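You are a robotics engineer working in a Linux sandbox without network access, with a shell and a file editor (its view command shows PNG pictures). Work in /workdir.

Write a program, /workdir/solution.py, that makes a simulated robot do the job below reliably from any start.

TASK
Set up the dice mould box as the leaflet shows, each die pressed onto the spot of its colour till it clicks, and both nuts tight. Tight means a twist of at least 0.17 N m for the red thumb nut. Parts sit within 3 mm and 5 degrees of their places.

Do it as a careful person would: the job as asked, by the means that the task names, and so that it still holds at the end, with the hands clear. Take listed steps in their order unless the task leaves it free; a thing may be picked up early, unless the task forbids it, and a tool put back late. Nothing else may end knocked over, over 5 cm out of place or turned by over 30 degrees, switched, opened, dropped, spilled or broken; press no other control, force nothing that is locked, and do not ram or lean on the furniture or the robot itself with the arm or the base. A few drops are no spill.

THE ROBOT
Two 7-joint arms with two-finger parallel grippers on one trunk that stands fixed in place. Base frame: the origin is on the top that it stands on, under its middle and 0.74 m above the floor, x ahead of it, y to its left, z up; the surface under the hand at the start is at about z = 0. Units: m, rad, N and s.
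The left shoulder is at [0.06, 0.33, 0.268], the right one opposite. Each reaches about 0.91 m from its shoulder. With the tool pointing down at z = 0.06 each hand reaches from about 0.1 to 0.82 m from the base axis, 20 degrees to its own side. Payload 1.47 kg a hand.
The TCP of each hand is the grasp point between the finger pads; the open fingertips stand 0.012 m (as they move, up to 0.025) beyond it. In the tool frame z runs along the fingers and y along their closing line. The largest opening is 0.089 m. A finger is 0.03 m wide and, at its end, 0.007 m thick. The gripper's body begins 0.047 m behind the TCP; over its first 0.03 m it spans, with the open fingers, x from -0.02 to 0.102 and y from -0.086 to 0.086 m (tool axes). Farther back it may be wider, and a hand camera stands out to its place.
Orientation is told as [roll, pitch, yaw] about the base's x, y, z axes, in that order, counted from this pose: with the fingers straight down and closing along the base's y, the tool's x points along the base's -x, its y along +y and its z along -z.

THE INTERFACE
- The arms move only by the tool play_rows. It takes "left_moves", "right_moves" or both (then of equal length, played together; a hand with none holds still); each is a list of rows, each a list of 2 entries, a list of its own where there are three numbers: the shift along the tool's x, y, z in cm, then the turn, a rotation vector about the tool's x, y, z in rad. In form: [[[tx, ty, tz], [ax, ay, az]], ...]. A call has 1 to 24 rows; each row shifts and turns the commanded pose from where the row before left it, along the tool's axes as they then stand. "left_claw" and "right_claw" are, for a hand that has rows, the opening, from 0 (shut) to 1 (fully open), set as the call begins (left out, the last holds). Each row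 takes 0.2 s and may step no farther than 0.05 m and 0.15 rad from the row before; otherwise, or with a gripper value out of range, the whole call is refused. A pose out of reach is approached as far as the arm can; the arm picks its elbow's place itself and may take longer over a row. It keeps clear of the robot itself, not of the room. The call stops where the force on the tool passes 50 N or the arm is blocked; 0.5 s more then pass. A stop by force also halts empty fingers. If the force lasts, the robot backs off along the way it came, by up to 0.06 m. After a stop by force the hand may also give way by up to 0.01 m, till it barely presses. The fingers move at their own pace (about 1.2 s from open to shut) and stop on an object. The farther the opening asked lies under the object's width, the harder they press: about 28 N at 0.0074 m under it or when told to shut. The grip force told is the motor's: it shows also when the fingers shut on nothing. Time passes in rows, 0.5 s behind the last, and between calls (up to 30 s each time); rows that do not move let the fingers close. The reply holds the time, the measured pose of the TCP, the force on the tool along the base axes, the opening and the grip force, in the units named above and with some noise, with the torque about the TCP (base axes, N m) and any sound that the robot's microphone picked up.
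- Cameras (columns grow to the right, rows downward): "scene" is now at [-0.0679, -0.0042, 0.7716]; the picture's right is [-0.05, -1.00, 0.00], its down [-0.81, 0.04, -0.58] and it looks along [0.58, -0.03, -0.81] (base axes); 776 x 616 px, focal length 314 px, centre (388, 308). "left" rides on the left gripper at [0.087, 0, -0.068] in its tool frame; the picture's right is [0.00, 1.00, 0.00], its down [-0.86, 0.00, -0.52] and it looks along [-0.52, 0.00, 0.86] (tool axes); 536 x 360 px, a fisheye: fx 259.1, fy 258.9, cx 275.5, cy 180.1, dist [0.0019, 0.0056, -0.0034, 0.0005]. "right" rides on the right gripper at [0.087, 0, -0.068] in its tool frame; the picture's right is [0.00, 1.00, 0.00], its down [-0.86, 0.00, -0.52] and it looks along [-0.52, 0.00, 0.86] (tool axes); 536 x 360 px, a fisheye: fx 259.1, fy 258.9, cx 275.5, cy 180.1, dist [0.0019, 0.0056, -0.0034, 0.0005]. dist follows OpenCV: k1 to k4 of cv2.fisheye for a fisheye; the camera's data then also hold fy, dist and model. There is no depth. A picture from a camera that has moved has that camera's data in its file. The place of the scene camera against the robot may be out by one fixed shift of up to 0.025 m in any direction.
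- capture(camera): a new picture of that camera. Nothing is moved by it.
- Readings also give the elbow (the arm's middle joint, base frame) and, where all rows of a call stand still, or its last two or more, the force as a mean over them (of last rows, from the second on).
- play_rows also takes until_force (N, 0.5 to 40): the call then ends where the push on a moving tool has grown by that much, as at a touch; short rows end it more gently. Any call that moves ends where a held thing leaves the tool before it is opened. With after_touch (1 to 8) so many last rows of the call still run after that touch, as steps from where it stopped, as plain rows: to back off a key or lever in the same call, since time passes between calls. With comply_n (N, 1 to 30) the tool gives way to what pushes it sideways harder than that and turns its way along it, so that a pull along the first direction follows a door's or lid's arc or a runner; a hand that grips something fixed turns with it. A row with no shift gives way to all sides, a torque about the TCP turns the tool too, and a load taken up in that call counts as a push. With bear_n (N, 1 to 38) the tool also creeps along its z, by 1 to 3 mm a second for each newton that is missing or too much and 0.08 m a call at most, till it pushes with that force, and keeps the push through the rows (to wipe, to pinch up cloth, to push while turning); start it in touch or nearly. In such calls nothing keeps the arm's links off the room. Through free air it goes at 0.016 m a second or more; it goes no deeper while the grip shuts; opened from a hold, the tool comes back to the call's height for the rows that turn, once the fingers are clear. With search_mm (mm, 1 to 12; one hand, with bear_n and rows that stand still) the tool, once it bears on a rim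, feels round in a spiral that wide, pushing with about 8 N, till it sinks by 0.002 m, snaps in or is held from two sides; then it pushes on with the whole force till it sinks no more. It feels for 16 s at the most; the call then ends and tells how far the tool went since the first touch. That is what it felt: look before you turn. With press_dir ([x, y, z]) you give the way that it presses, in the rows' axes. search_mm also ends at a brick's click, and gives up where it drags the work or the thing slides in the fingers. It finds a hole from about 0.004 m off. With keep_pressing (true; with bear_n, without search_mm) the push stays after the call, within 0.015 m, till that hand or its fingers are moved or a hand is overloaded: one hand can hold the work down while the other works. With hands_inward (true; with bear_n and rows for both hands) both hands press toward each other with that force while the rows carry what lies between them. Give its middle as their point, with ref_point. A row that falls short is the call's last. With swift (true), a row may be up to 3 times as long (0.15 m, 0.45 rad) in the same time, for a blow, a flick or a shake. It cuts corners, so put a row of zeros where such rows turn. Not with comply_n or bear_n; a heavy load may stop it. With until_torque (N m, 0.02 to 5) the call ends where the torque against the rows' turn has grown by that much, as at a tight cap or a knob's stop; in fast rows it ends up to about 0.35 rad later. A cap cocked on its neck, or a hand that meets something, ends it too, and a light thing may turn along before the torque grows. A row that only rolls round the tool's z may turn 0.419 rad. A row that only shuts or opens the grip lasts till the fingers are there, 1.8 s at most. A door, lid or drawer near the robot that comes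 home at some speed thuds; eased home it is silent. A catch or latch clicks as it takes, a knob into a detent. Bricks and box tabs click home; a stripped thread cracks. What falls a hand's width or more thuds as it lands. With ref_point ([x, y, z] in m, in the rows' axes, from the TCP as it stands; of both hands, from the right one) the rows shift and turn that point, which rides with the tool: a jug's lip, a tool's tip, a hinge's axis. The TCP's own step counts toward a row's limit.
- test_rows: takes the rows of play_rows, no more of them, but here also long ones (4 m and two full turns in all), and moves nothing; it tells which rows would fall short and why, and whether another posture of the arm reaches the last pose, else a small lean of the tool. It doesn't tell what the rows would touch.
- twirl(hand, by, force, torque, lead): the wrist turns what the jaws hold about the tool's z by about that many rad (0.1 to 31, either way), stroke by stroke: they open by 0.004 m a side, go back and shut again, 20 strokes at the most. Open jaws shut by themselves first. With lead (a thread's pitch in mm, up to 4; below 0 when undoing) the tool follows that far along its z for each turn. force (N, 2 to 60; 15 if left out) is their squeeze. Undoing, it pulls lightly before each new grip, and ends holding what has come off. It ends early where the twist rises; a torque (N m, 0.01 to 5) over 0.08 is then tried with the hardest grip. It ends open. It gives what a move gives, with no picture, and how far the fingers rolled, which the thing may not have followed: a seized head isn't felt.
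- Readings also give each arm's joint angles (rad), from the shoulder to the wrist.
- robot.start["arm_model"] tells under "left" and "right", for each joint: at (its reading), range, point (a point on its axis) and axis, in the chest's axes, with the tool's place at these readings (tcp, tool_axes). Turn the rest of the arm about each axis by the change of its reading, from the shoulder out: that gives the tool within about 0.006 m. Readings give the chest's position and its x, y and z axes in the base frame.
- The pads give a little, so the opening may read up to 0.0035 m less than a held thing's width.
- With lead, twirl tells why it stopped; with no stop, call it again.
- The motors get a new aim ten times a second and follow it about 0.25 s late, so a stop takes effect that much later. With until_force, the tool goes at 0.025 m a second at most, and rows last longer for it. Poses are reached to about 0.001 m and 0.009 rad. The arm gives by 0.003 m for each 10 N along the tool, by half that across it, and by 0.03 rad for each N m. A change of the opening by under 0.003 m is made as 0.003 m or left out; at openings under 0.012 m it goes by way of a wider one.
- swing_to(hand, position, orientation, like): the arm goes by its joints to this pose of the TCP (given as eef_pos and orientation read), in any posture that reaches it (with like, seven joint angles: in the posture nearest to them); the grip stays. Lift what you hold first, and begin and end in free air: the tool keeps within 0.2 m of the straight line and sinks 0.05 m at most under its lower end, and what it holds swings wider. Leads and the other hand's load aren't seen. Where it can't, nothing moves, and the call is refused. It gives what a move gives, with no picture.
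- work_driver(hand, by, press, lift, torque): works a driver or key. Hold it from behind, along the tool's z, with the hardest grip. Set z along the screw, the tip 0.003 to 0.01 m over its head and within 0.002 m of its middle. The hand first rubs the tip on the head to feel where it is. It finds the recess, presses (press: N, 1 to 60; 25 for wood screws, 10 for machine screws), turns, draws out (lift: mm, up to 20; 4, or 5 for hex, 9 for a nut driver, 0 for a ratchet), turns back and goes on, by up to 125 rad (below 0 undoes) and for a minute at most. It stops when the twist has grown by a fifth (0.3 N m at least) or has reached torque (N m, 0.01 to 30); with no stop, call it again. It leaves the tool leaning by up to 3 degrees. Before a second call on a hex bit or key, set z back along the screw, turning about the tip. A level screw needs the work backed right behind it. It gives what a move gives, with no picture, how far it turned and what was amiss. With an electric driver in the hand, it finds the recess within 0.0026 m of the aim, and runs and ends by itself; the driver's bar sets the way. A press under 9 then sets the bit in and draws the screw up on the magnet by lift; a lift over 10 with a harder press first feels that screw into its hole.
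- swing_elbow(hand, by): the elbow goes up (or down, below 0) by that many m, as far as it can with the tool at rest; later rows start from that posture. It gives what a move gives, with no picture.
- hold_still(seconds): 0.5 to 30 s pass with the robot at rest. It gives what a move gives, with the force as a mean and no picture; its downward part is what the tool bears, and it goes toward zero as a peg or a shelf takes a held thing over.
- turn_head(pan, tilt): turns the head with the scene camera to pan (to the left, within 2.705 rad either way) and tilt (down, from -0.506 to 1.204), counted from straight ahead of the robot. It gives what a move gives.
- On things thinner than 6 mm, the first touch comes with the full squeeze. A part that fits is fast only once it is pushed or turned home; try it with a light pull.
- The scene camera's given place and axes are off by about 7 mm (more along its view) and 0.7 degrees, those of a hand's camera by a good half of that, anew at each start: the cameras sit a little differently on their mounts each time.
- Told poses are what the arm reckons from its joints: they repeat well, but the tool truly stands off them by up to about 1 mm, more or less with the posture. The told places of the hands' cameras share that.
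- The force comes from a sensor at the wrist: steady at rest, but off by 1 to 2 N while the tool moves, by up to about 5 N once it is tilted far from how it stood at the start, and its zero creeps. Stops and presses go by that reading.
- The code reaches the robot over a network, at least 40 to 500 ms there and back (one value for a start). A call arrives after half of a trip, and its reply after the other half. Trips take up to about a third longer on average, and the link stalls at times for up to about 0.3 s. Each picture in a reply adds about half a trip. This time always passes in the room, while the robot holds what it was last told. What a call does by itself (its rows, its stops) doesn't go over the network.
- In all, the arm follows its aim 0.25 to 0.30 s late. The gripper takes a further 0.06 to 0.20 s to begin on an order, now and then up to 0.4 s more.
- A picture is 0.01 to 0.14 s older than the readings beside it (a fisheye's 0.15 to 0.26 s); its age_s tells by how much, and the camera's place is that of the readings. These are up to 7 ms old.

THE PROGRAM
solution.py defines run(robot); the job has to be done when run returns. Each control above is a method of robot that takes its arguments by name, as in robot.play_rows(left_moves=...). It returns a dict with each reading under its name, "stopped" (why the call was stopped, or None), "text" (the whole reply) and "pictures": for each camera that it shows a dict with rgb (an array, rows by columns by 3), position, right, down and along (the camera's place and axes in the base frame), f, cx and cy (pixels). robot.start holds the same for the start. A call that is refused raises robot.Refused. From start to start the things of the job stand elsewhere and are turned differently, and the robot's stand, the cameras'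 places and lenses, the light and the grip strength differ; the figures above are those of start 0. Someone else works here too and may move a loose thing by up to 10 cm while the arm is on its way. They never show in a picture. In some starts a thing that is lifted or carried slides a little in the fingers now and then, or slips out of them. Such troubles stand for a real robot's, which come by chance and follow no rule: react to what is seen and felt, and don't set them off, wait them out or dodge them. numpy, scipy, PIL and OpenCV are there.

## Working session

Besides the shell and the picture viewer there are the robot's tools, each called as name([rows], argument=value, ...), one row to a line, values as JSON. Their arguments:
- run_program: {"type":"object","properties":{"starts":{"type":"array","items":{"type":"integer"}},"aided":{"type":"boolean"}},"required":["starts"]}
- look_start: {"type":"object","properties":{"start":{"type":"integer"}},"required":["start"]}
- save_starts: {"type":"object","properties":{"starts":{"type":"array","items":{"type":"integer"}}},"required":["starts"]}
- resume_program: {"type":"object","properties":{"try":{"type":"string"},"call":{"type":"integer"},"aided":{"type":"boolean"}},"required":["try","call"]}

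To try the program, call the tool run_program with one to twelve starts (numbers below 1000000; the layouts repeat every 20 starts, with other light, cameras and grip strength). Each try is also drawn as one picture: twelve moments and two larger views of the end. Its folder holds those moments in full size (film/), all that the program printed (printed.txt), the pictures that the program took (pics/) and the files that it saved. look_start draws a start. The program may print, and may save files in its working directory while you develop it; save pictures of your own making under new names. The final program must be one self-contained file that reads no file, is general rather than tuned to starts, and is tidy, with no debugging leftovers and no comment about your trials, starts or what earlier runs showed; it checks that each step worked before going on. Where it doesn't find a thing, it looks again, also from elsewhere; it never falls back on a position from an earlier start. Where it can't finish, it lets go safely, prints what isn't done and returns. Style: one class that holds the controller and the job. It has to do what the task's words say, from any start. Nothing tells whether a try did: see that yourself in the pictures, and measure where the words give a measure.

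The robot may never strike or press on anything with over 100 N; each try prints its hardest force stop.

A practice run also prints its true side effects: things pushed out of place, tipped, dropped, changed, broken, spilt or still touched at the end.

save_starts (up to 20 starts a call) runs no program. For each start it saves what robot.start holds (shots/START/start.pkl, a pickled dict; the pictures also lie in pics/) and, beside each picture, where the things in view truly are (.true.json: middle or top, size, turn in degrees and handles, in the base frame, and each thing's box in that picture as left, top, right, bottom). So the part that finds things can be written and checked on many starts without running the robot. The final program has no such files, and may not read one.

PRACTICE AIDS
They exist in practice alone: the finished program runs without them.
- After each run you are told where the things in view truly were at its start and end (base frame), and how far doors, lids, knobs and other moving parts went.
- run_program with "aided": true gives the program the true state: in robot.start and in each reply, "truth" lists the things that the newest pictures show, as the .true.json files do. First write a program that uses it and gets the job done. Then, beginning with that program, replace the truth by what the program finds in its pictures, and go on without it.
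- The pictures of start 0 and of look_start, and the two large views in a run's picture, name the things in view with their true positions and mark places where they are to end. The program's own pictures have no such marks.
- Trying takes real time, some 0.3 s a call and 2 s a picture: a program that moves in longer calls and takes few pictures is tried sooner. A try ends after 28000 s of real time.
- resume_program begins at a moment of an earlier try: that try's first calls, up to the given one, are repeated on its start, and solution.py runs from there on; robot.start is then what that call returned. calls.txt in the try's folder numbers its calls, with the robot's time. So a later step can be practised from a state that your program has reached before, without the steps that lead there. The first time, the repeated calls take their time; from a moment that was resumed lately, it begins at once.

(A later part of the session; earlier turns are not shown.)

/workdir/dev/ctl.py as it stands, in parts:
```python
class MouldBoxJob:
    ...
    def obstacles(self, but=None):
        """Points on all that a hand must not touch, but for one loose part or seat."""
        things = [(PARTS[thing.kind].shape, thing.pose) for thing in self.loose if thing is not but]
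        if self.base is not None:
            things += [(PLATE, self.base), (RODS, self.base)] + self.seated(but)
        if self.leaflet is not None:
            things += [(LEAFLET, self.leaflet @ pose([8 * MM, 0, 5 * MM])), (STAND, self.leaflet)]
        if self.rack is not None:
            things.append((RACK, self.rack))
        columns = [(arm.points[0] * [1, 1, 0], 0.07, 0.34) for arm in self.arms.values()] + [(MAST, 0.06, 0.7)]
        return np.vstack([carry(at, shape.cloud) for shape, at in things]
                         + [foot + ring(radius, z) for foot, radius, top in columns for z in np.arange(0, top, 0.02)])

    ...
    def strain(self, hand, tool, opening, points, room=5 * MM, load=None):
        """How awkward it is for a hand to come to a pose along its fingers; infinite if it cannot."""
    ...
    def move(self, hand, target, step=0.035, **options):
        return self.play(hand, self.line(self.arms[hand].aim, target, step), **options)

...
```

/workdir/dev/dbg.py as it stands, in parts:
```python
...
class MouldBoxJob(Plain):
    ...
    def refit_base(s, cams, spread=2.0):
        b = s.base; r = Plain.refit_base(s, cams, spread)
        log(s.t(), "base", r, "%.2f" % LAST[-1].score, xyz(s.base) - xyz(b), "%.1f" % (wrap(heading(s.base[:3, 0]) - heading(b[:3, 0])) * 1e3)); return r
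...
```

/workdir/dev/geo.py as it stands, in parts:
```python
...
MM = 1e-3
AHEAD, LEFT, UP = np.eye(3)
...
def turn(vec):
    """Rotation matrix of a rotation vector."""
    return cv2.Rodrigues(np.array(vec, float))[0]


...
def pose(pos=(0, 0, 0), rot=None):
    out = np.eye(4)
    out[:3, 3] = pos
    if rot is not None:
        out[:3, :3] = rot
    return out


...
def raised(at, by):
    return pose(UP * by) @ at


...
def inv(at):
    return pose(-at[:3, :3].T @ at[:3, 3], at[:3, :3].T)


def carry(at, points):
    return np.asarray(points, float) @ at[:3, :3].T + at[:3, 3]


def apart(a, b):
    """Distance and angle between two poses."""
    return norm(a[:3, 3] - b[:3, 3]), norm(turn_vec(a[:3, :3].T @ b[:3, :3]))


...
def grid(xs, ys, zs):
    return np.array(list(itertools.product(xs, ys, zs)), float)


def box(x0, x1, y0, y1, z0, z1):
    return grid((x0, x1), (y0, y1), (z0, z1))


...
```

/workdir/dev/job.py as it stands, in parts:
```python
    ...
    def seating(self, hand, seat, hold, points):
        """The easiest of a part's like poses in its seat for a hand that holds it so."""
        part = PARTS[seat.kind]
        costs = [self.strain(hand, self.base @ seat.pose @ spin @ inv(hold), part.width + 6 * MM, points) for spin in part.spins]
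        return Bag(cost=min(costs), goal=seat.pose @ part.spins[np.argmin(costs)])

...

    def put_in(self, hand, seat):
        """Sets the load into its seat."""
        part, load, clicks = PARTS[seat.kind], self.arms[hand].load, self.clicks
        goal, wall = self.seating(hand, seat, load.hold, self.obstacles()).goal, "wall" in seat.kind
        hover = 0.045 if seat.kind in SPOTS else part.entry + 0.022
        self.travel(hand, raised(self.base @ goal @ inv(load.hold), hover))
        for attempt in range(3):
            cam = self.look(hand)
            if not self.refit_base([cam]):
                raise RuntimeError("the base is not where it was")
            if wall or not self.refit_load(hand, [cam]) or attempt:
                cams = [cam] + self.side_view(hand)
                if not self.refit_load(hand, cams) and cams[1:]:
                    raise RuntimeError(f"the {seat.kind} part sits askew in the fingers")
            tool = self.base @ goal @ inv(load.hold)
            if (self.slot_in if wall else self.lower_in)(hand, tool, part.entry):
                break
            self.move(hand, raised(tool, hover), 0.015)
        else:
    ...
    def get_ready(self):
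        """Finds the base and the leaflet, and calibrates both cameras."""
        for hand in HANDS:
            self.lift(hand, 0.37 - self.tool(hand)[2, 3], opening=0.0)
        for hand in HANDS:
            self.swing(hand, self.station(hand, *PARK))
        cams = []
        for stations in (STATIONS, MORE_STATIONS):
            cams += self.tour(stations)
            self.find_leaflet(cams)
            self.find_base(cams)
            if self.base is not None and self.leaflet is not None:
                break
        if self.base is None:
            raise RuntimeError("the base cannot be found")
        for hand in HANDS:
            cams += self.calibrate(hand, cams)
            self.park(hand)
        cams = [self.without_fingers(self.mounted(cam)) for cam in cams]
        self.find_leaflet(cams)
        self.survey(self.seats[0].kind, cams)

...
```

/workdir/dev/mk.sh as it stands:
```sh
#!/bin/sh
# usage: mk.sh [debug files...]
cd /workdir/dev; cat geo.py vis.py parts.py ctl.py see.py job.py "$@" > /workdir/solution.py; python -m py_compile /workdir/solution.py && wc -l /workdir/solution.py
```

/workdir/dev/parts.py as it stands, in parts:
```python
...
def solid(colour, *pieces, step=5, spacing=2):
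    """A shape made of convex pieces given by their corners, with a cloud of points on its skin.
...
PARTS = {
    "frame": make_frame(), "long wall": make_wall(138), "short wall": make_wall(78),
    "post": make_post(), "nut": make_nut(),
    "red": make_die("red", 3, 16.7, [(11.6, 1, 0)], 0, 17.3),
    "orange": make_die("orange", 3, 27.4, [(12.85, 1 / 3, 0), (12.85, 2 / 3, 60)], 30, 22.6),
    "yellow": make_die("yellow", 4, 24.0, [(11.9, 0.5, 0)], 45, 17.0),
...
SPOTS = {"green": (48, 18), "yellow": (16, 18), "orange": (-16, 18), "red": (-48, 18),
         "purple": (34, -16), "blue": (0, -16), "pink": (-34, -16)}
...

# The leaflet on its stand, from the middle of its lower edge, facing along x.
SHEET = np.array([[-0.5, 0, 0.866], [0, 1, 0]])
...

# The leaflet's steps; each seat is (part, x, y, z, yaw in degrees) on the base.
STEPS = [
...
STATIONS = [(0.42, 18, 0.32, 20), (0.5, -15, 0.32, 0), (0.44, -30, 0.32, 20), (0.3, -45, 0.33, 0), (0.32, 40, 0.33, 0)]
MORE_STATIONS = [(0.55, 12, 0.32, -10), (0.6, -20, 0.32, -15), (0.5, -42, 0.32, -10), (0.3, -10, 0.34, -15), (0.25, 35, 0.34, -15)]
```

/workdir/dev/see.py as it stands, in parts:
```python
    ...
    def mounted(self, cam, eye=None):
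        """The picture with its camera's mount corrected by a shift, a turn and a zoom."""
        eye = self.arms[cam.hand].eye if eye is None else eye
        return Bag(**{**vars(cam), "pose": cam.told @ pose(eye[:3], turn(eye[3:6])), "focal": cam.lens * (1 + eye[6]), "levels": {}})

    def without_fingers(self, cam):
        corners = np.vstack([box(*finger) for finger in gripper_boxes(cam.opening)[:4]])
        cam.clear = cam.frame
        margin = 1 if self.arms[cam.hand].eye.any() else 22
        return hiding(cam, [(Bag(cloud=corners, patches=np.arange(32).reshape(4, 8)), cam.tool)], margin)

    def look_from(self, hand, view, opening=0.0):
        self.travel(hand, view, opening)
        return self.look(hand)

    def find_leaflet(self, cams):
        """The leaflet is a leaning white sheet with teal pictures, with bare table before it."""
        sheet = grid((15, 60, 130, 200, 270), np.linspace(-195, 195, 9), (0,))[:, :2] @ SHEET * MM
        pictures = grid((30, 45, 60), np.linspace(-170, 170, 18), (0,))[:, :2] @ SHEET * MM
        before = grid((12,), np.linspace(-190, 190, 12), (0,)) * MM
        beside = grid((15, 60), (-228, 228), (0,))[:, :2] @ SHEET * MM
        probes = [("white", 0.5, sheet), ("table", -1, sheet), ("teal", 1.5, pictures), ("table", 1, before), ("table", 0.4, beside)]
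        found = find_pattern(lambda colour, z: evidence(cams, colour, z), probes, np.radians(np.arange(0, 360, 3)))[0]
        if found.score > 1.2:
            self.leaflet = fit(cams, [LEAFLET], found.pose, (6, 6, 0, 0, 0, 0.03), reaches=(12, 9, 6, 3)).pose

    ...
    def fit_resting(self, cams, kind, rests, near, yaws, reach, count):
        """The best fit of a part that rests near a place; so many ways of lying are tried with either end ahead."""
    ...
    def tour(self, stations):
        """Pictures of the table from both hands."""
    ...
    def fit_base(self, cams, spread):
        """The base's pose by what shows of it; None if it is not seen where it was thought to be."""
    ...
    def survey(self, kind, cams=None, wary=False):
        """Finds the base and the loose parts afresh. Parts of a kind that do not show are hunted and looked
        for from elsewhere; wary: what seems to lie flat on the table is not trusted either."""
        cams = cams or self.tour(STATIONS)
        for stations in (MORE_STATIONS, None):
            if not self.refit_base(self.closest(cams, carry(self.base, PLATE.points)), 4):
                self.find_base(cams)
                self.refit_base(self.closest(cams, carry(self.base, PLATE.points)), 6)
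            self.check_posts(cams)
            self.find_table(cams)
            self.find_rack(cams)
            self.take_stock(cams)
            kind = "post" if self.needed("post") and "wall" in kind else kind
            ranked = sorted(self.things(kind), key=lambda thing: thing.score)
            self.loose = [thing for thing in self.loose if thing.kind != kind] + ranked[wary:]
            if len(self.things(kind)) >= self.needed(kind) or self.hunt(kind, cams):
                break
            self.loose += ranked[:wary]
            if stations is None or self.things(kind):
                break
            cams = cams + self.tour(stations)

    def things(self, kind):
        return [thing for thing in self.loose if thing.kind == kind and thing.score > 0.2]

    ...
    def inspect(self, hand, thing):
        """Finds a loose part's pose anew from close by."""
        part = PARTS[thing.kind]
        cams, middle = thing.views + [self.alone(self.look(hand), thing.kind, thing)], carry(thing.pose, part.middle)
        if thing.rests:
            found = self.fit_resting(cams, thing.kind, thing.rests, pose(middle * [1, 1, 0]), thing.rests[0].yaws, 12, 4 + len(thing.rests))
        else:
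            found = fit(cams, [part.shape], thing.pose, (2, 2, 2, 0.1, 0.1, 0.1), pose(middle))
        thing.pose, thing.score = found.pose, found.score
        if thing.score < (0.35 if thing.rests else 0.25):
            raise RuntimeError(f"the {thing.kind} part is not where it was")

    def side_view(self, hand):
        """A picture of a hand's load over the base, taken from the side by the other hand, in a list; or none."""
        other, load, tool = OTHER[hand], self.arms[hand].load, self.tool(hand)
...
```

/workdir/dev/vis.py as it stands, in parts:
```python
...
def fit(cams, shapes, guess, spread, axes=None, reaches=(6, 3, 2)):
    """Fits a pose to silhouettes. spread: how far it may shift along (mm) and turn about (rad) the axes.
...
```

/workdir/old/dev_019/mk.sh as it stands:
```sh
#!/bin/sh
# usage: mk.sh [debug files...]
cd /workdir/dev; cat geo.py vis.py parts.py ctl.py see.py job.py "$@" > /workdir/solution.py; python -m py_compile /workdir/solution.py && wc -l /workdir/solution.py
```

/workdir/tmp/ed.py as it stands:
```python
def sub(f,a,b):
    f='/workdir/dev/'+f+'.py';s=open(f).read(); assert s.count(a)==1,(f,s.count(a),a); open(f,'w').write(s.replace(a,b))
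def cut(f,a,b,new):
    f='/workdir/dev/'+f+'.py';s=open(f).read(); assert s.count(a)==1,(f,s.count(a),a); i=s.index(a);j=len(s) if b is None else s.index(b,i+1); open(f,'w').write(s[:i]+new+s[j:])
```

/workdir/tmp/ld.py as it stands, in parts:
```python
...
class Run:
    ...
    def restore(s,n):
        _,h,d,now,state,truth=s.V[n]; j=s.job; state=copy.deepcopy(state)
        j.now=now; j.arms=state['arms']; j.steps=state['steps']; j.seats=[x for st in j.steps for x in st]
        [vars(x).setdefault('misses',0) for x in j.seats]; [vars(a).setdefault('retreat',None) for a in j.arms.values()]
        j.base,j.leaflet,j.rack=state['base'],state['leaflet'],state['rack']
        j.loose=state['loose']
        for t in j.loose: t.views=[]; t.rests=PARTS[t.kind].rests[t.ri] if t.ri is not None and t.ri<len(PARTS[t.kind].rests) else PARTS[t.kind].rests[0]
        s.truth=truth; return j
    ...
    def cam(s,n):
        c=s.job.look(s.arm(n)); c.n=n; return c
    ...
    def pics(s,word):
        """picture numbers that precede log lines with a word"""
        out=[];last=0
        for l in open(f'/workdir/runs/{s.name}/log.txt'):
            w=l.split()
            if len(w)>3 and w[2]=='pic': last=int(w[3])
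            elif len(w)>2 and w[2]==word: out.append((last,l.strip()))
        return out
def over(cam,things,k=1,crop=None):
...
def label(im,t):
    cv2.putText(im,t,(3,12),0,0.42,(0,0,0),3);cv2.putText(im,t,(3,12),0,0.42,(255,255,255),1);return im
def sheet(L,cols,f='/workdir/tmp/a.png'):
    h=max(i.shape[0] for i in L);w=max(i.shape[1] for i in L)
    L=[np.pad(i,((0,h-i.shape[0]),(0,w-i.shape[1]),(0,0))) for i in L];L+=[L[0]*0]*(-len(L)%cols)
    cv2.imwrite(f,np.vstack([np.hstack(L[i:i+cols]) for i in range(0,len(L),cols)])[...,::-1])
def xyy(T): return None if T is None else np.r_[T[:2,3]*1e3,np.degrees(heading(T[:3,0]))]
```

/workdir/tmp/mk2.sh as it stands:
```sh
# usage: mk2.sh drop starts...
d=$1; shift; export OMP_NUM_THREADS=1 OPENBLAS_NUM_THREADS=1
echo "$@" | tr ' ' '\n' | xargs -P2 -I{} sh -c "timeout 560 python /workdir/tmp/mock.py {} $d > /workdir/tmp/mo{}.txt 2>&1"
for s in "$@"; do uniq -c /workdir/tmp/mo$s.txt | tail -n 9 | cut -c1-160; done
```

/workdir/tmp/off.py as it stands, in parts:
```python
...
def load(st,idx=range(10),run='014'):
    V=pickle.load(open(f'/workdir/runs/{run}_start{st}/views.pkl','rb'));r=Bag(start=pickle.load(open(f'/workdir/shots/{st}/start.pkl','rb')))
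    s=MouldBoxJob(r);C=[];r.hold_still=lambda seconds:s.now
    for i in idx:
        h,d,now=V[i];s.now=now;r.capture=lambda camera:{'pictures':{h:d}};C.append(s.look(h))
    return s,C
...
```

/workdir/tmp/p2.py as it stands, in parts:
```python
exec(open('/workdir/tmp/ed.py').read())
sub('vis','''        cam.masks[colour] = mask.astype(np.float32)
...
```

View /workdir/tmp/a.png

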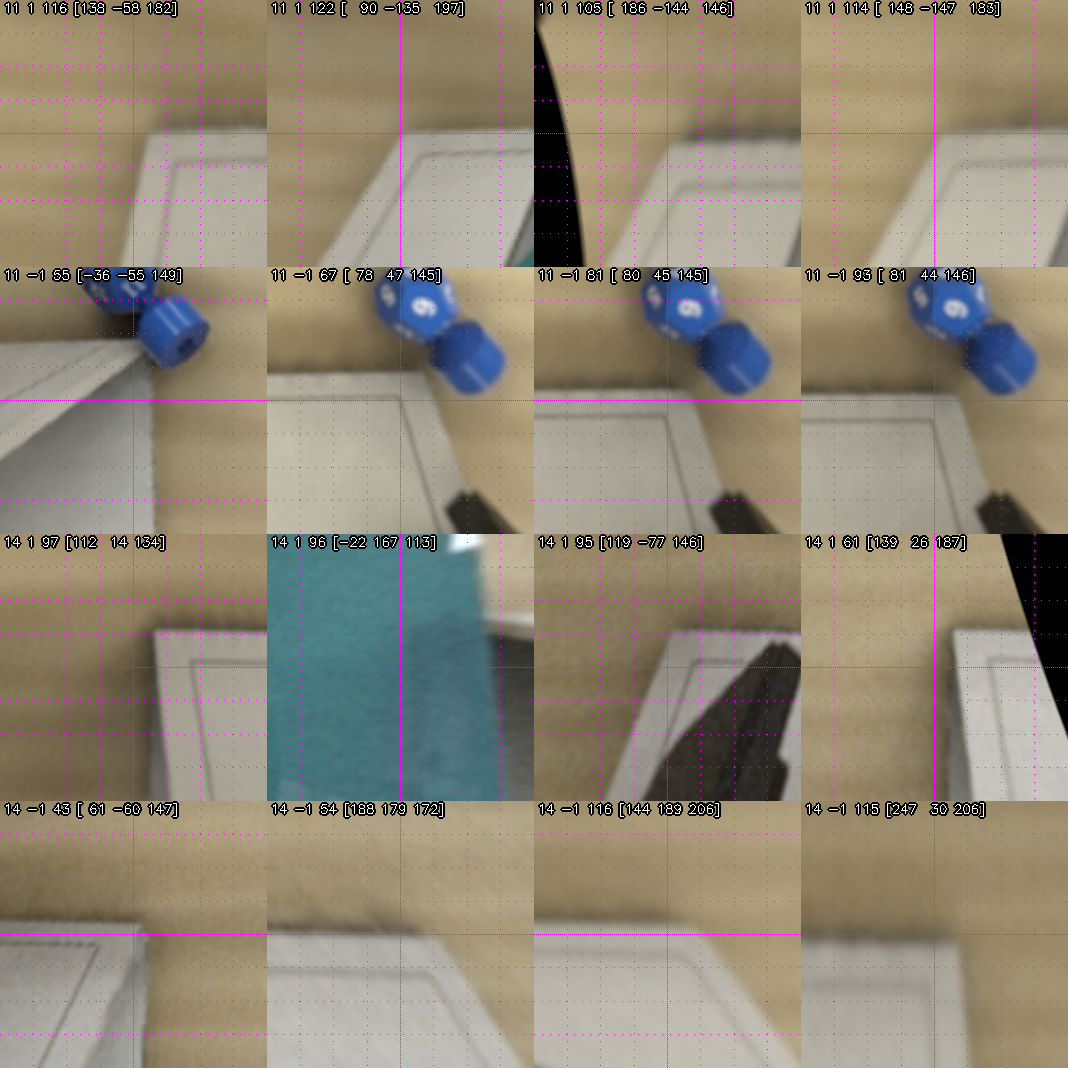

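```bash
cd /workdir; export OMP_NUM_THREADS=1 OPENBLAS_NUM_THREADS=1; cat > tmp/z9.py <<'E'
exec(open('/workdir/tmp/ld.py').read())
def mk(W,z0,tilt=30,th=3,H=297):
    S=np.array([[-np.sin(np.radians(tilt)),0,np.cos(np.radians(tilt))],[0,1,0]])
    A=np.linspace(0,H,4);B=np.linspace(-W,W,5)
    return solid("white",*[np.vstack([box(a,aa,b,bb,0,0)[::2,:2]@S+[d,0,z0] for d in (0,-th)]) for a,aa in zip(A,A[1:]) for b,bb in zip(B,B[1:])],step=60,spacing=10)
D=[]
for name in ('019_start11','019_start0','019_start18','019_start14'):
    r=Run(name);j=r.restore(23);cams=[r.cam(n) for n in range(1,23)];j.find_leaflet(cams);D.append((cams,j.leaflet));print(name,xyy(j.leaflet))
for z0 in (4,8,12,16,20):
  for tilt in (25,30,35,40):
    sh=mk(210,z0,tilt)
    F=[fit(c,[sh],lf@pose([z0*MM,0,0]),(8,8,0,0,0,.03),reaches=(12,9,6,3,2)) for c,lf in D]
    print(z0,tilt,[('%.2f'%f.score,(f.x[:2]*1e3).round(0).tolist()) for f in F])
E
timeout 500 python tmp/z9.py
```

```text
019_start11 [293.8 -18.2   1.8]
019_start0 [291.3  14.6  -2.6]
019_start18 [332.4 472.  -42.2]
019_start14 [298.7  39.5  -3.3]
4 25 [('0.39', [-1.0, 1.0]), ('0.34', [1.0, 5.0]), ('0.29', [-0.0, -3.0]), ('0.42', [-0.0, -3.0])]
4 30 [('0.46', [-1.0, 1.0]), ('0.37', [1.0, 4.0]), ('0.36', [-1.0, -0.0]), ('0.44', [-0.0, -2.0])]
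4 35 [('0.39', [-1.0, 0.0]), ('0.35', [1.0, 1.0]), ('0.31', [0.0, 3.0]), ('0.44', [-0.0, -1.0])]
4 40 [('0.39', [-1.0, -0.0]), ('0.34', [1.0, 0.0]), ('0.30', [0.0, 5.0]), ('0.45', [-0.0, 0.0])]
8 25 [('0.33', [-3.0, 2.0]), ('0.37', [0.0, 7.0]), ('0.28', [-0.0, -4.0]), ('0.42', [-1.0, -4.0])]
8 30 [('0.41', [-3.0, 2.0]), ('0.47', [-0.0, 6.0]), ('0.33', [-1.0, -1.0]), ('0.52', [-2.0, -3.0])]
8 35 [('0.42', [-2.0, 2.0]), ('0.46', [0.0, 5.0]), ('0.30', [0.0, 1.0]), ('0.51', [-1.0, -3.0])]
8 40 [('0.40', [-3.0, 1.0]), ('0.42', [-0.0, 5.0]), ('0.29', [0.0, 1.0]), ('0.48', [-1.0, -3.0])]
12 25 [('0.20', [-4.0, 2.0]), ('0.22', [1.0, -3.0]), ('0.21', [2.0, -8.0]), ('0.25', [-2.0, -6.0])]
12 30 [('0.24', [-3.0, 2.0]), ('0.30', [0.0, 1.0]), ('0.21', [-1.0, -1.0]), ('0.34', [-2.0, 0.0])]
12 35 [('0.27', [-2.0, 2.0]), ('0.34', [2.0, 6.0]), ('0.21', [2.0, -1.0]), ('0.34', [-1.0, -4.0])]
12 40 [('0.28', [-2.0, 2.0]), ('0.29', [1.0, 5.0]), ('0.21', [2.0, 2.0]), ('0.32', [-2.0, -3.0])]
16 25 [('0.16', [-5.0, 3.0]), ('0.13', [0.0, -8.0]), ('0.15', [3.0, -10.0]), ('0.17', [-4.0, -7.0])]
16 30 [('0.18', [-1.0, 2.0]), ('0.22', [2.0, -4.0]), ('0.14', [-1.0, -2.0]), ('0.27', [-1.0, 4.0])]
16 35 [('0.16', [-2.0, 2.0]), ('0.23', [3.0, 6.0]), ('0.18', [5.0, -5.0]), ('0.23', [-1.0, -5.0])]
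16 40 [('0.21', [-1.0, 2.0]), ('0.22', [1.0, 5.0]), ('0.15', [3.0, 0.0]), ('0.24', [-1.0, -4.0])]
20 25 [('0.13', [-3.0, 3.0]), ('0.13', [-0.0, -11.0]), ('0.12', [1.0, -9.0]), ('0.13', [-3.0, -8.0])]
20 30 [('0.14', [0.0, 2.0]), ('0.19', [4.0, -9.0]), ('0.11', [-1.0, -3.0]), ('0.22', [0.0, 7.0])]
20 35 [('0.12', [-1.0, 2.0]), ('0.17', [4.0, -1.0]), ('0.17', [6.0, -4.0]), ('0.17', [-0.0, -6.0])]
20 40 [('0.17', [1.0, 2.0]), ('0.19', [3.0, 6.0]), ('0.11', [4.0, -2.0]), ('0.21', [0.0, -3.0])]
```

```bash
cd /workdir; export OMP_NUM_THREADS=1 OPENBLAS_NUM_THREADS=1; sed -i 's/^for z0 in .*/for z0,W,th in ((5.5,210,3),(7,210,3),(5.5,212,3),(7,212,3),(6,210,6),(6,208,3)):/; s/for tilt in (25,30,35,40)/for tilt in (30,32,34)/; s/mk(210,z0,tilt)/mk(W,z0,tilt,th)/; s/print(z0,tilt/print(z0,W,th,tilt/' tmp/z9.py; timeout 500 python tmp/z9.py
```

```text
019_start11 [293.8 -18.2   1.8]
019_start0 [291.3  14.6  -2.6]
019_start18 [332.4 472.  -42.2]
019_start14 [298.7  39.5  -3.3]
5.5 210 3 30 [('0.52', [-2.0, 1.0]), ('0.50', [1.0, 5.0]), ('0.40', [-1.0, -0.0]), ('0.55', [-0.0, -3.0])]
5.5 210 3 32 [('0.47', [-2.0, 1.0]), ('0.45', [0.0, 4.0]), ('0.33', [1.0, -2.0]), ('0.50', [-1.0, -2.0])]
5.5 210 3 34 [('0.46', [-2.0, 1.0]), ('0.46', [0.0, 4.0]), ('0.36', [-0.0, 2.0]), ('0.51', [-1.0, -2.0])]
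7 210 3 30 [('0.46', [-3.0, 2.0]), ('0.53', [-0.0, 6.0]), ('0.38', [-1.0, -0.0]), ('0.58', [-1.0, -3.0])]
7 210 3 32 [('0.48', [-2.0, 2.0]), ('0.50', [0.0, 5.0]), ('0.34', [1.0, -2.0]), ('0.57', [-1.0, -3.0])]
7 210 3 34 [('0.47', [-2.0, 1.0]), ('0.50', [-0.0, 5.0]), ('0.33', [-0.0, 1.0]), ('0.54', [-1.0, -3.0])]
5.5 212 3 30 [('0.46', [-2.0, 3.0]), ('0.47', [0.0, 6.0]), ('0.38', [-1.0, -2.0]), ('0.51', [-1.0, -4.0])]
5.5 212 3 32 [('0.47', [-2.0, 2.0]), ('0.46', [0.0, 6.0]), ('0.31', [1.0, -4.0]), ('0.52', [-1.0, -4.0])]
5.5 212 3 34 [('0.47', [-2.0, 2.0]), ('0.45', [0.0, 6.0]), ('0.37', [-0.0, 0.0]), ('0.53', [-1.0, -4.0])]
7 212 3 30 [('0.41', [-2.0, 4.0]), ('0.47', [0.0, 8.0]), ('0.36', [-1.0, -2.0]), ('0.51', [-1.0, -5.0])]
7 212 3 32 [('0.46', [-3.0, 2.0]), ('0.51', [-0.0, 6.0]), ('0.32', [2.0, -4.0]), ('0.55', [-1.0, -4.0])]
7 212 3 34 [('0.46', [-3.0, 3.0]), ('0.50', [-0.0, 6.0]), ('0.33', [-0.0, 0.0]), ('0.54', [-1.0, -4.0])]
6 210 6 30 [('0.55', [-2.0, 1.0]), ('0.55', [0.0, 6.0]), ('0.43', [1.0, -2.0]), ('0.62', [-1.0, -3.0])]
6 210 6 32 [('0.51', [-2.0, 1.0]), ('0.49', [0.0, 5.0]), ('0.38', [-0.0, 0.0]), ('0.52', [-1.0, -3.0])]
6 210 6 34 [('0.47', [-2.0, 1.0]), ('0.47', [0.0, 4.0]), ('0.36', [-0.0, 1.0]), ('0.51', [-1.0, -2.0])]
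6 208 3 30 [('0.47', [-2.0, -1.0]), ('0.48', [0.0, 4.0]), ('0.38', [-1.0, 2.0]), ('0.51', [-1.0, -1.0])]
6 208 3 32 [('0.46', [-2.0, -1.0]), ('0.48', [0.0, 2.0]), ('0.31', [1.0, 0.0]), ('0.51', [-1.0, -0.0])]
6 208 3 34 [('0.47', [-2.0, -1.0]), ('0.48', [0.0, 2.0]), ('0.36', [-0.0, 4.0]), ('0.52', [-1.0, 0.0])]
```

```bash
cd /workdir; export OMP_NUM_THREADS=1 OPENBLAS_NUM_THREADS=1; cat > tmp/e1.py <<'E'
exec(open('/workdir/tmp/ed.py').read())
cut('parts','# The leaflet on its stand','# The leaflet\'s steps','''# The leaflet on its stand, from the table under the middle of its lower edge, facing along x.
SHEET = pose([0, 0, 6], turn(LEFT * np.radians(-120)))
LEAFLET = solid("white", *[carry(SHEET, box(a, a + 99, b, b + 105, 0, 5)) for a in (0, 99, 198) for b in (-210, -105, 0, 105)],
                step=12, spacing=10)
STAND = solid("white", np.vstack([box(-200, 3, -213, 213, 0, 8), box(-152, -145, -213, 213, 264, 265)]), step=9)

''')
cut('see','        sheet = grid((15, 60, 130','        probes = [("white", 0.5, sheet)','''        sheet, pictures, beside = (carry(SHEET, grid(up, across, (0,))) * MM for up, across in (
            ((15, 60, 130, 200, 270), np.linspace(-195, 195, 9)), ((25, 40, 55), np.linspace(-170, 170, 18)), ((15, 60), (-228, 228))))
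        before = grid((10,), np.linspace(-190, 190, 12), (0,)) * MM
''')
sub('ctl','''            things += [(LEAFLET, self.leaflet @ pose([8 * MM, 0, 5 * MM])), (STAND, self.leaflet)]''','''            things.append((STAND, self.leaflet))''')
sub('see','''        cams = cams or self.tour(STATIONS)
        for stations in (MORE_STATIONS, None):
''','''        cams = cams or self.tour(STATIONS)
        for stations in (MORE_STATIONS, None):
            self.find_leaflet(cams)
''')
sub('job','''        cams = [self.without_fingers(self.mounted(cam)) for cam in cams]
        self.find_leaflet(cams)
        self.survey(self.seats[0].kind, cams)''','''        self.survey(self.seats[0].kind, [self.without_fingers(self.mounted(cam)) for cam in cams])''')
cut('see','        if thing.rests:\n            found = self.fit_resting(cams, thing.kind, thing.rests','        thing.pose, thing.score = found.pose','''        if thing.rests:
            found = Bag(score=-1)
            for rests in sorted(part.rests, key=lambda rests: rests is not thing.rests):
                if found.score < 0.5:
                    tried = self.fit_resting(cams, thing.kind, rests, pose(middle * [1, 1, 0]), rests[0].yaws, 12, 4 + len(rests))
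                    found = tried if tried.score > found.score + 0.08 else found
            thing.rests = found.rests
        else:
            found = fit(cams, [part.shape], thing.pose, (2, 2, 2, 0.1, 0.1, 0.1), pose(middle))
''')
E
python tmp/e1.py; cat > tmp/z12.py <<'E'
exec(open('/workdir/tmp/ld.py').read())
print(LEAFLET.points.min(0)*1e3,LEAFLET.points.max(0)*1e3,len(STAND.cloud),len(LEAFLET.cloud))
print(carry(SHEET,[[0,0,0],[297,0,0],[0,0,5]]))
for name in ('019_start11','019_start0','019_start18','019_start14','018_start3','018_start5'):
    r=Run(name);j=r.restore(23);cams=[r.cam(n) for n in range(1,23)];t=time.process_time();j.find_leaflet(cams);a=j.leaflet;j.leaflet=None;j.find_leaflet(cams[:10]);print(name,xyy(a),xyy(j.leaflet),'%.2f'%fit(cams,[LEAFLET],a,(6,6,0,0,0,.03)).score,time.process_time()-t)
E
timeout 500 python tmp/z12.py
```

```text
[-152.8 -210.     3.5] [  0.  210.  263.2] 5379 2016
[[   0.     0.     6. ]
 [-148.5    0.   263.2]
 [  -4.3    0.     3.5]]
019_start11 [297.7 -16.9   2.8] [297.7 -16.8   2.8] 0.51 2.9175919479999997
019_start0 [297.9  19.7  -2.6] [298.1  19.8  -2.6] 0.52 2.9573559590000005
019_start18 [336.  468.5 -41.5] [335.5 468.7 -41.6] 0.37 3.1406806720000002
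019_start14 [303.9  36.2  -3.4] [304.1  35.9  -3.4] 0.57 2.8942530830000006Traceback (most recent call last):
  File "/workdir/tmp/z12.py", line 5, in <module>
    r=Run(name);j=r.restore(23);cams=[r.cam(n) for n in range(1,23)];t=time.process_time();j.find_leaflet(cams);a=j.leaflet;j.leaflet=None;j.find_leaflet(cams[:10]);print(name,xyy(a),xyy(j.leaflet),'%.2f'%fit(cams,[LEAFLET],a,(6,6,0,0,0,.03)).score,time.process_time()-t)
                  ~~~~~~~~~^^^^
  File "<string>", line 17, in restore
KeyError: 23
```

```bash
cd /workdir; sed -i 's/box(-152, -145, -213, 213, 264, 265)\]), step=9)/box(-152, -145, -213, 213, 264, 265)]), step=11)/' dev/parts.py; grep -n "LEAFLET\|SHEET\|STAND" tmp/mock.py | cut -c1-200; sh dev/mk.sh dbg.py; sh tmp/mk2.sh 0 11 18
```

```text
86:        draw(LEAFLET,m.leaflet)
87:        for y in range(-170,170,60): draw(Bag(cloud=grid((25,65),(y,y+45),(0,))[:,:2]@SHEET*MM,patches=[np.arange(4)]),m.leaflet,'teal')
1784 /workdir/solution.py
      1   File "<string>", line 33, in look
      1   File "<string>", line 298, in look
      1   File "<string>", line 30, in capture
      1   File "/workdir/tmp/mock.py", line 87, in capture
      1     for y in range(-170,170,60): draw(Bag(cloud=grid((25,65),(y,y+45),(0,))[:,:2]@SHEET*MM,patches=[np.arange(4)]),m.leaflet,'teal')
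      1                                                 ~~~~~~~~~~~~~~~~~~~~~~~~~~~~~~~~~^~~~~~
      1 ValueError: matmul: Input operand 1 has a mismatch in its core dimension 0, with gufunc signature (n?,k),(k,m?)->(n?,m?) (size 4 is different from 2)
      1 
      1 t=11 calls=7 pics=0 cpu=1 mem=104
      1   File "<string>", line 33, in look
      1   File "<string>", line 298, in look
      1   File "<string>", line 30, in capture
      1   File "/workdir/tmp/mock.py", line 87, in capture
      1     for y in range(-170,170,60): draw(Bag(cloud=grid((25,65),(y,y+45),(0,))[:,:2]@SHEET*MM,patches=[np.arange(4)]),m.leaflet,'teal')
      1                                                 ~~~~~~~~~~~~~~~~~~~~~~~~~~~~~~~~~^~~~~~
      1 ValueError: matmul: Input operand 1 has a mismatch in its core dimension 0, with gufunc signature (n?,k),(k,m?)->(n?,m?) (size 4 is different from 2)
      1 
      1 t=12 calls=7 pics=0 cpu=1 mem=104
```

```bash
cd /workdir; sed -i 's/grid((25,65),(y,y+45),(0,))\[:,:2\]@SHEET\*MM/carry(SHEET,grid((22,62),(y,y+45),(0,)))*MM/' tmp/mock.py; sh tmp/mk2.sh 0 11 18
```

```text
      1 == start 11
      7 Setback: the base is not where it was
      1 Not done: the frame part, the nut part, the nut part, tightening the nuts.
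      1 t=1284 calls=1025 pics=149 cpu=57 mem=554
      1 == start 18
      5 Setback: the base is not where it was
      1 Not done: the frame part, the nut part, the nut part, tightening the nuts.
      1 t=1273 calls=989 pics=129 cpu=63 mem=560
```

```bash
cd /workdir; grep -v ' \. \|pic ' tmp/mock11/log.txt | grep -n "base \|fill\|!!" | cut -c1-130 | head -70
```

```text
5: 103   99.3     base True 0.93 [ 0.  -0.1 -0. ] 0.9
7: 103   99.3 fill green
16: 132  141.2 fill green
21: 146  161.3     base True 0.94 [ 0.3  0.2 -0. ] -1.3
26: 154  173.2 fill yellow
35: 182  209.2     base True 0.93 [-0.3 -0.1 -0. ] 2.1
40: 190  221.1 fill orange
49: 220  264.0     base True 0.95 [ 0.  0. -0.] -0.4
54: 228  276.1 fill red
59: 239  288.3     base True 0.95 [-0.1  0.1 -0. ] 0.8
64: 247  300.2 fill purple
73: 281  358.2     base True 0.94 [ 0.  -0.2 -0. ] -0.9
78: 289  370.1 fill blue
84: 305  397.8 fill blue
93: 334  437.3     base True 0.92 [ 0.1  0.  -0. ] -0.4
98: 342  449.2 fill pink
103: 356  474.2 fill pink
112: 388  522.6     base True 0.98 [ 0.1  0.  -0. ] -0.8
117: 396  534.5 fill post
122: 407  548.3     base True 0.97 [ 0.   0.3 -0. ] 0.5
128: 415  561.4 fill post
133: 426  575.4     base True 0.96 [-0.2 -0.3 -0. ] 0.4
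139: 434  588.5 fill post
144: 449  611.3     base True 0.94 [ 0.1  0.1 -0. ] 0.9
150: 457  624.4 fill post
155: 468  638.6     base True 0.97 [-0.  -0.3 -0. ] -0.7
161: 476  651.7 fill long wall
166: 491  666.2     base True 0.98 [0.  0.2 0. ] 0.1
167: 497  674.4     side 1 base 0.85 [ 0.2 -0.3  0.4  0.7  0.2 -0.5] cpu 0.4
173: 506  691.8 fill long wall
178: 521  707.1     base True 0.97 [-0.2 -0.2 -0. ] 0.6
179: 527  715.3     side 1 base 0.98 [ 0.5 -0.2  0.3  0.1  0.7 -0.7] cpu 0.5
185: 536  732.7 fill short wall
190: 555  762.2     base True 0.97 [ 0.2  0.1 -0. ] -1.5
191: 563  778.9     side 1 base 0.94 [-0.4  0.   0.3  0.   0.1 -0.4] cpu 0.3
197: 572  796.7 fill short wall
202: 591  825.2     base True 0.99 [-0.1  0.1 -0. ] 1.3
203: 597  831.8     side 1 base 0.69 [-0.  -1.9  0.3  0.1  0.1 -0.1] cpu 0.4
209: 606  849.2 fill frame
214: 621  872.6     base False 0.06 [0. 0. 0.] 0.0
215: 621  872.6     !! put_in the base is not where it was
216: 621  872.6   !! fill the base is not where it was
220: 676  928.7   base True 0.75 [-0.2  0.  -0. ] -1.5
222: 676  928.7 fill frame
227: 688  947.3     base False 0.06 [0. 0. 0.] 0.0
228: 688  947.3     !! put_in the base is not where it was
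229: 688  947.3   !! fill the base is not where it was
233: 741  991.6   base True 0.75 [-0. -0. -0.] 0.3
235: 741  991.6 fill frame
240: 753 1007.4     base False 0.09 [0. 0. 0.] 0.0
241: 753 1007.4     !! put_in the base is not where it was
242: 753 1007.4   !! fill the base is not where it was
246: 807 1057.6   base True 0.75 [ 0. -0. -0.] -0.1
248: 807 1057.6 fill frame
253: 819 1076.2     base False 0.06 [0. 0. 0.] 0.0
254: 819 1076.2     !! put_in the base is not where it was
255: 819 1076.2   !! fill the base is not where it was
259: 872 1120.5   base True 0.75 [-0.  0. -0.] 0.1
261: 872 1120.5 fill frame
266: 884 1136.3     base False 0.09 [0. 0. 0.] 0.0
267: 884 1136.3     !! put_in the base is not where it was
268: 884 1136.3   !! fill the base is not where it was
272: 938 1186.5   base True 0.75 [ 0. -0. -0.] -0.1
274: 938 1186.5 fill frame
279: 950 1205.1     base False 0.06 [0. 0. 0.] 0.0
280: 950 1205.1     !! put_in the base is not where it was
281: 950 1205.1   !! fill the base is not where it was
285:1003 1249.4   base True 0.75 [-0.  0. -0.] 0.1
287:1003 1249.4 fill frame
292:1015 1265.2     base False 0.09 [0. 0. 0.] 0.0
```

```bash
cd /workdir; export OMP_NUM_THREADS=1 OPENBLAS_NUM_THREADS=1; grep -n -A14 "def fit_base" old/dev_019/see.py; cat > tmp/z13.py <<'E'
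exec(open('/workdir/tmp/ld.py').read())
L=[]
for name in sys.argv[1:]:
    r=Run(name);out=[]
    for n,l in r.pics('base'):
        if n<24 or n not in r.V: continue
        j=r.restore(n);c=r.cam(n)
        if not j.arms[c.hand].load: continue
        last=[]
        pf=fit
        def fit(*a,**k):
            last.append((a,pf(*a,**k)));return last[-1][1]
        j.fit_base([c],(2,2,0,0,0,.02));fit=pf
        a,f=last[-1];k=j.arms[c.hand].load.kind
        out.append('%s %.2f/%s s%.2f'%(k[:5],f.score,l.split()[4],f.seen))
        if k in('frame','nut') or f.score<.4: L.append(label(over(a[0][0],[(s,f.pose) for s in a[1]]),'%s %d %s %.2f'%(name[4:],n,k,f.score)))
    print(name,' | '.join(out))
sheet(L[:6],2)
E
timeout 500 python tmp/z13.py 019_start0 019_start11 019_start14 019_start18
```

```text
203:    def fit_base(self, cams, spread):
204-        """The base's pose by what shows of it; None if it is not seen where it was thought to be."""
205-        frame = next(seat for seat in self.seats if seat.kind == "frame")
206-        covers = self.seated(frame) + [(PARTS[arm.load.kind].shape, self.tool(hand) @ arm.load.hold)
207-                                       for hand, arm in self.arms.items() if arm.load]
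208-        if frame.filled is None:
209-            marks, at = [PLATE, *SPOT_SHAPES.values()], np.eye(4)
210-        else:
211-            marks, at, covers = [PARTS["frame"].shape], frame.filled, [c for c in covers if c[0].colour == "red"]
212-        found = fit([hiding(cam, covers) for cam in cams], marks, self.base @ at, spread, reaches=(9, 6, 3, 2))
213-        return found.pose @ inv(at) if found.score > 0.3 else None
214-
215-    def refit_base(self, cams, spread=2.0):
216-        found = self.fit_base(cams, (spread, spread, 0, 0, 0, spread / 100))
217-        self.base = self.base if found is None else found
019_start0 green 0.87/0.87 s0.95 | yello 0.95/0.95 s0.89 | orang 0.95/0.95 s0.88 | red 0.90/0.90 s0.74 | purpl 0.94/0.95 s0.92 | blue 0.94/0.95 s0.85 | pink 0.92/0.93 s0.90 | post 0.73/0.77 s0.80 | post 0.86/0.92 s0.75 | post 0.73/0.71 s0.70 | post 0.85/0.92 s0.66 | long  0.94/0.96 s0.54 | long  0.92/0.95 s0.44 | short 0.88/0.82 s0.68 | short 0.88/0.73 s0.60 | frame 0.06/0.43 s0.02 | frame 0.06/0.24 s0.02 | frame 0.10/0.47 s0.03 | nut 0.71/0.71 s0.75 | nut 0.66/0.66 s0.68
019_start11 green 0.87/0.87 s0.54 | yello 0.95/0.95 s0.68 | orang 0.98/0.97 s0.74 | red 0.98/0.97 s0.80 | purpl 0.80/0.84 s0.95 | blue 0.92/0.93 s0.70 | pink 0.96/0.97 s0.63 | post 0.69/0.69 s0.78 | post 0.74/0.80 s0.93 | post 0.80/0.73 s0.68 | post 0.92/0.95 s0.45 | long  0.94/0.95 s0.73 | long  0.92/0.94 s0.57
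019_start14 green 0.87/0.87 s0.93 | yello 0.95/0.94 s0.89 | orang 0.89/0.89 s0.79 | red 0.89/0.89 s0.68 | purpl 0.93/0.93 s0.89 | blue 0.90/0.89 s0.82 | pink 0.95/0.90 s0.64 | post 0.70/0.77 s0.82 | post 0.90/0.94 s0.75 | post 0.74/0.59 s0.70 | post 0.90/0.94 s0.65 | long  0.93/0.93 s0.58 | long  0.96/0.95 s0.37 | short 0.13/0.09 s0.68 | short 0.88/0.76 s0.69 | short 0.89/0.85 s0.68 | short 0.88/0.85 s0.69 | short 0.80/0.79 s0.68 | short 0.89/0.73 s0.60 | short 0.87/0.77 s0.60 | short 0.89/0.78 s0.59 | short 0.84/0.80 s0.60 | short 0.83/0.77 s0.60 | short 0.87/0.77 s0.60 | short 0.88/0.79 s0.60 | short 0.88/0.81 s0.59 | short 0.88/0.83 s0.59 | short 0.82/0.72 s0.60 | short 0.84/0.75 s0.60 | short 0.86/0.76 s0.60 | short 0.86/0.75 s0.60 | short 0.82/0.69 s0.59 | short 0.69/0.50 s0.60 | short 0.76/0.41 s0.62 | short 0.77/0.34 s0.45 | short 0.76/0.35 s0.47 | short 0.90/0.78 s0.59 | short 0.87/0.80 s0.60 | short 0.90/0.81 s0.59 | short 0.85/0.79 s0.60 | short 0.88/0.90 s0.59 | short 0.90/0.85 s0.60
019_start18 
```

View /workdir/tmp/a.png

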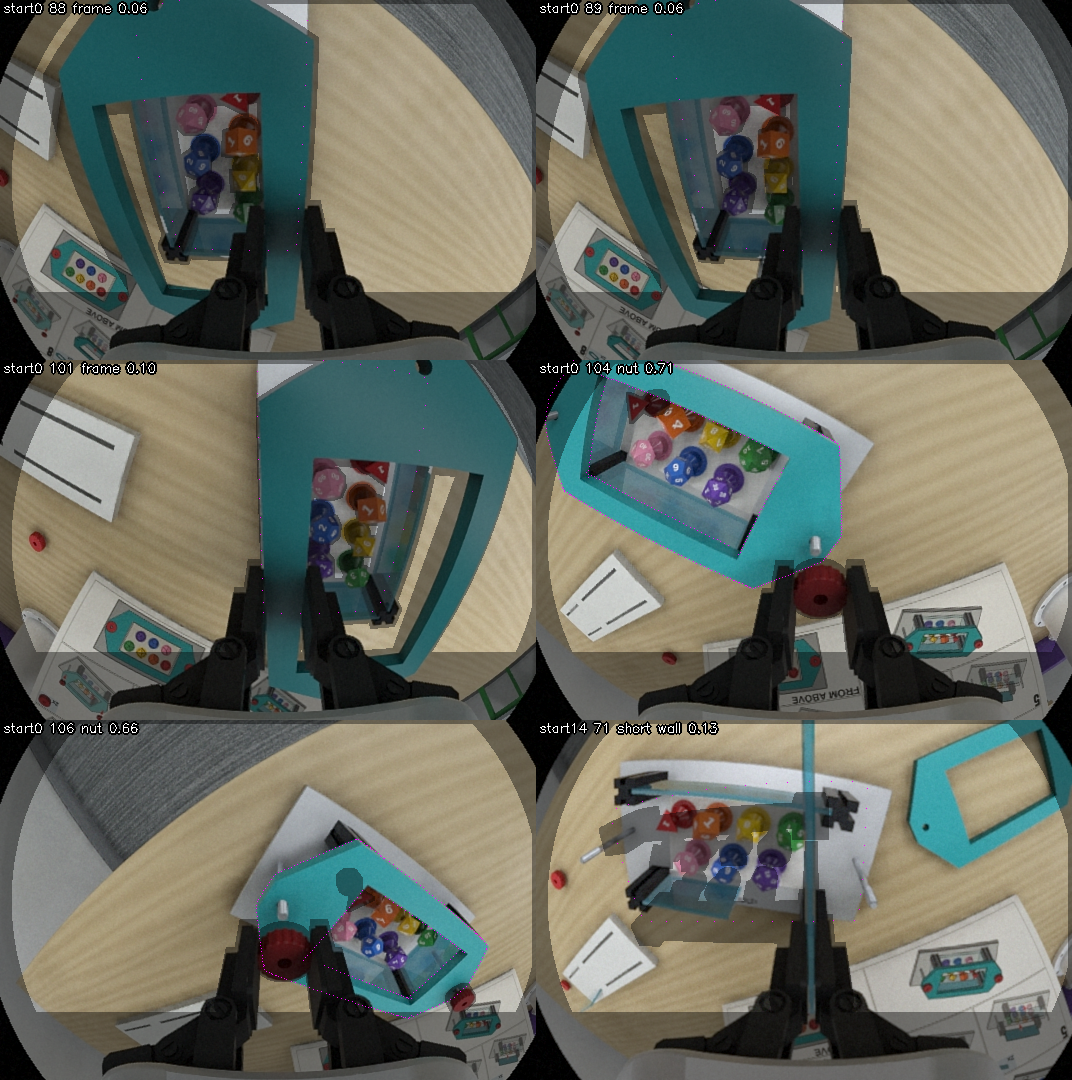

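```bash
cd /workdir; export OMP_NUM_THREADS=1 OPENBLAS_NUM_THREADS=1; cat > tmp/e1.py <<'E'
exec(open('/workdir/tmp/ed.py').read())
cut('job','    def put_in(self, hand, seat):','            if wall or not self.refit_load','''    def hover(self, hand, goal, height):
        """Brings a load over its seat and checks the base, from aside if the load hides it; gives a picture of the load."""
        load = self.arms[hand].load
        view = over = raised(self.base @ goal @ inv(load.hold), height)
        if load.kind == "frame":
            sides = (raised(over, up) @ pose([ahead, aside * np.sign(load.hold[1, 3]), 0])
                     for aside in (0.11, 0.08, 0.05) for up in (0.03, 0.08) for ahead in (0, 0.06, -0.06))
            view = next((at for at in sides if self.strain(hand, at, load.width, self.obstacles(), 0.02, load) < 2), None)
        if view is not None:
            cam = self.look_from(hand, view, None)
            if not self.refit_base([cam]):
                raise RuntimeError("the base is not where it was")
        return cam if view is over else self.look_from(hand, raised(self.base @ goal @ inv(load.hold), height), None)

    def put_in(self, hand, seat):
        """Sets the load into its seat."""
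        part, load, clicks = PARTS[seat.kind], self.arms[hand].load, self.clicks
        goal, wall = self.seating(hand, seat, load.hold, self.obstacles()).goal, "wall" in seat.kind
        hover = 0.045 if seat.kind in SPOTS else part.entry + 0.022
        for attempt in range(3):
            cam = self.hover(hand, goal, hover)
''')
E
python tmp/e1.py; grep -n "def travel" -A8 dev/ctl.py | head -12
```

```text
261:    def travel(self, hand, target, opening=None):
262-        """Goes to a pose by the lowest way that clears everything and that the arm can follow."""
263-        if self.posture(hand, target) is None:
264-            raise RuntimeError("a pose is out of reach")
265-        self.face(hand, target)
266-        tight, doubtful = [], []
267-        for route in self.routes(hand, target, max(self.width(hand), opening or 0)):
268-            if route.gap < (18 if self.arms[hand].load else 14) * MM:
269-                tight.append(route)
```

```bash
cd /workdir; export OMP_NUM_THREADS=1 OPENBLAS_NUM_THREADS=1; cat > tmp/e1.py <<'E'
exec(open('/workdir/tmp/ed.py').read())
sub('ctl','''            raise RuntimeError("a pose is out of reach")
        self.face''','''            raise RuntimeError("a pose is out of reach")
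        if np.dot(apart(self.arms[hand].aim, target), (1, 0.1)) < 4 * MM:
            return self.move(hand, target, opening=opening)
        self.face''')
E
python tmp/e1.py; sh dev/mk.sh dbg.py; sh tmp/mk2.sh 0 11 18 19 14;  grep -v ' \. \|pic ' tmp/mock11/log.txt | grep -A8 "fill frame" | cut -c1-130 | head -20
```

```text
1797 /workdir/solution.py
      1 == start 11
      1 Done.
      1 t=1294 calls=720 pics=88 cpu=40 mem=552
      1 == start 18
      1 Done.
      1 t=1422 calls=815 pics=91 cpu=52 mem=553
      1 == start 19
      1 Done.
      1 t=1300 calls=721 pics=88 cpu=36 mem=556
      1   File "/workdir/tmp/mock.py", line 96, in <module>
      1     m=Mock(st,seed,drop);m.snap=12 if st%2 else 30
      1   File "/workdir/tmp/mock.py", line 10, in __init__
      1     s,C=load(st);s.find_leaflet(C);s.find_base(C);s.find_rack(C);s.take_stock(C)
      1                                                   ~~~~~~~~~~~^^^
      1   File "<string>", line 368, in find_rack
      1   File "<string>", line 231, in find_pattern
      1   File "<string>", line 368, in <lambda>
      1 TypeError: unsupported operand type(s) for *: 'float' and 'NoneType'
 606  849.2 fill frame
 606  849.2   choose frame right True 1.3 [ 474.5 -396.    26.5] open 34
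 614  862.9   inspect frame 0.71 [ 0.1 -0.1 -0. ] truth 
 614  862.9   choose frame right True 0.8 [ 474.6 -396.    26.5] open 34
 617  868.6   put_in right frame
 621  872.0     base True 0.37 [-0.1 -0.2 -0. ] -0.9
 625  874.0     load frame 1 True 0.70 [ 0.  -0.1 -0.2  3.  -0.9  1.2]|0.70 [ 0.  -0.1 -0.2  3.1 -0.9  1.2]|0.69 [ 0.  -0.1 -8.   
 625  874.0     lower_in right  0.024
 628  880.7       lower_in -> True
```

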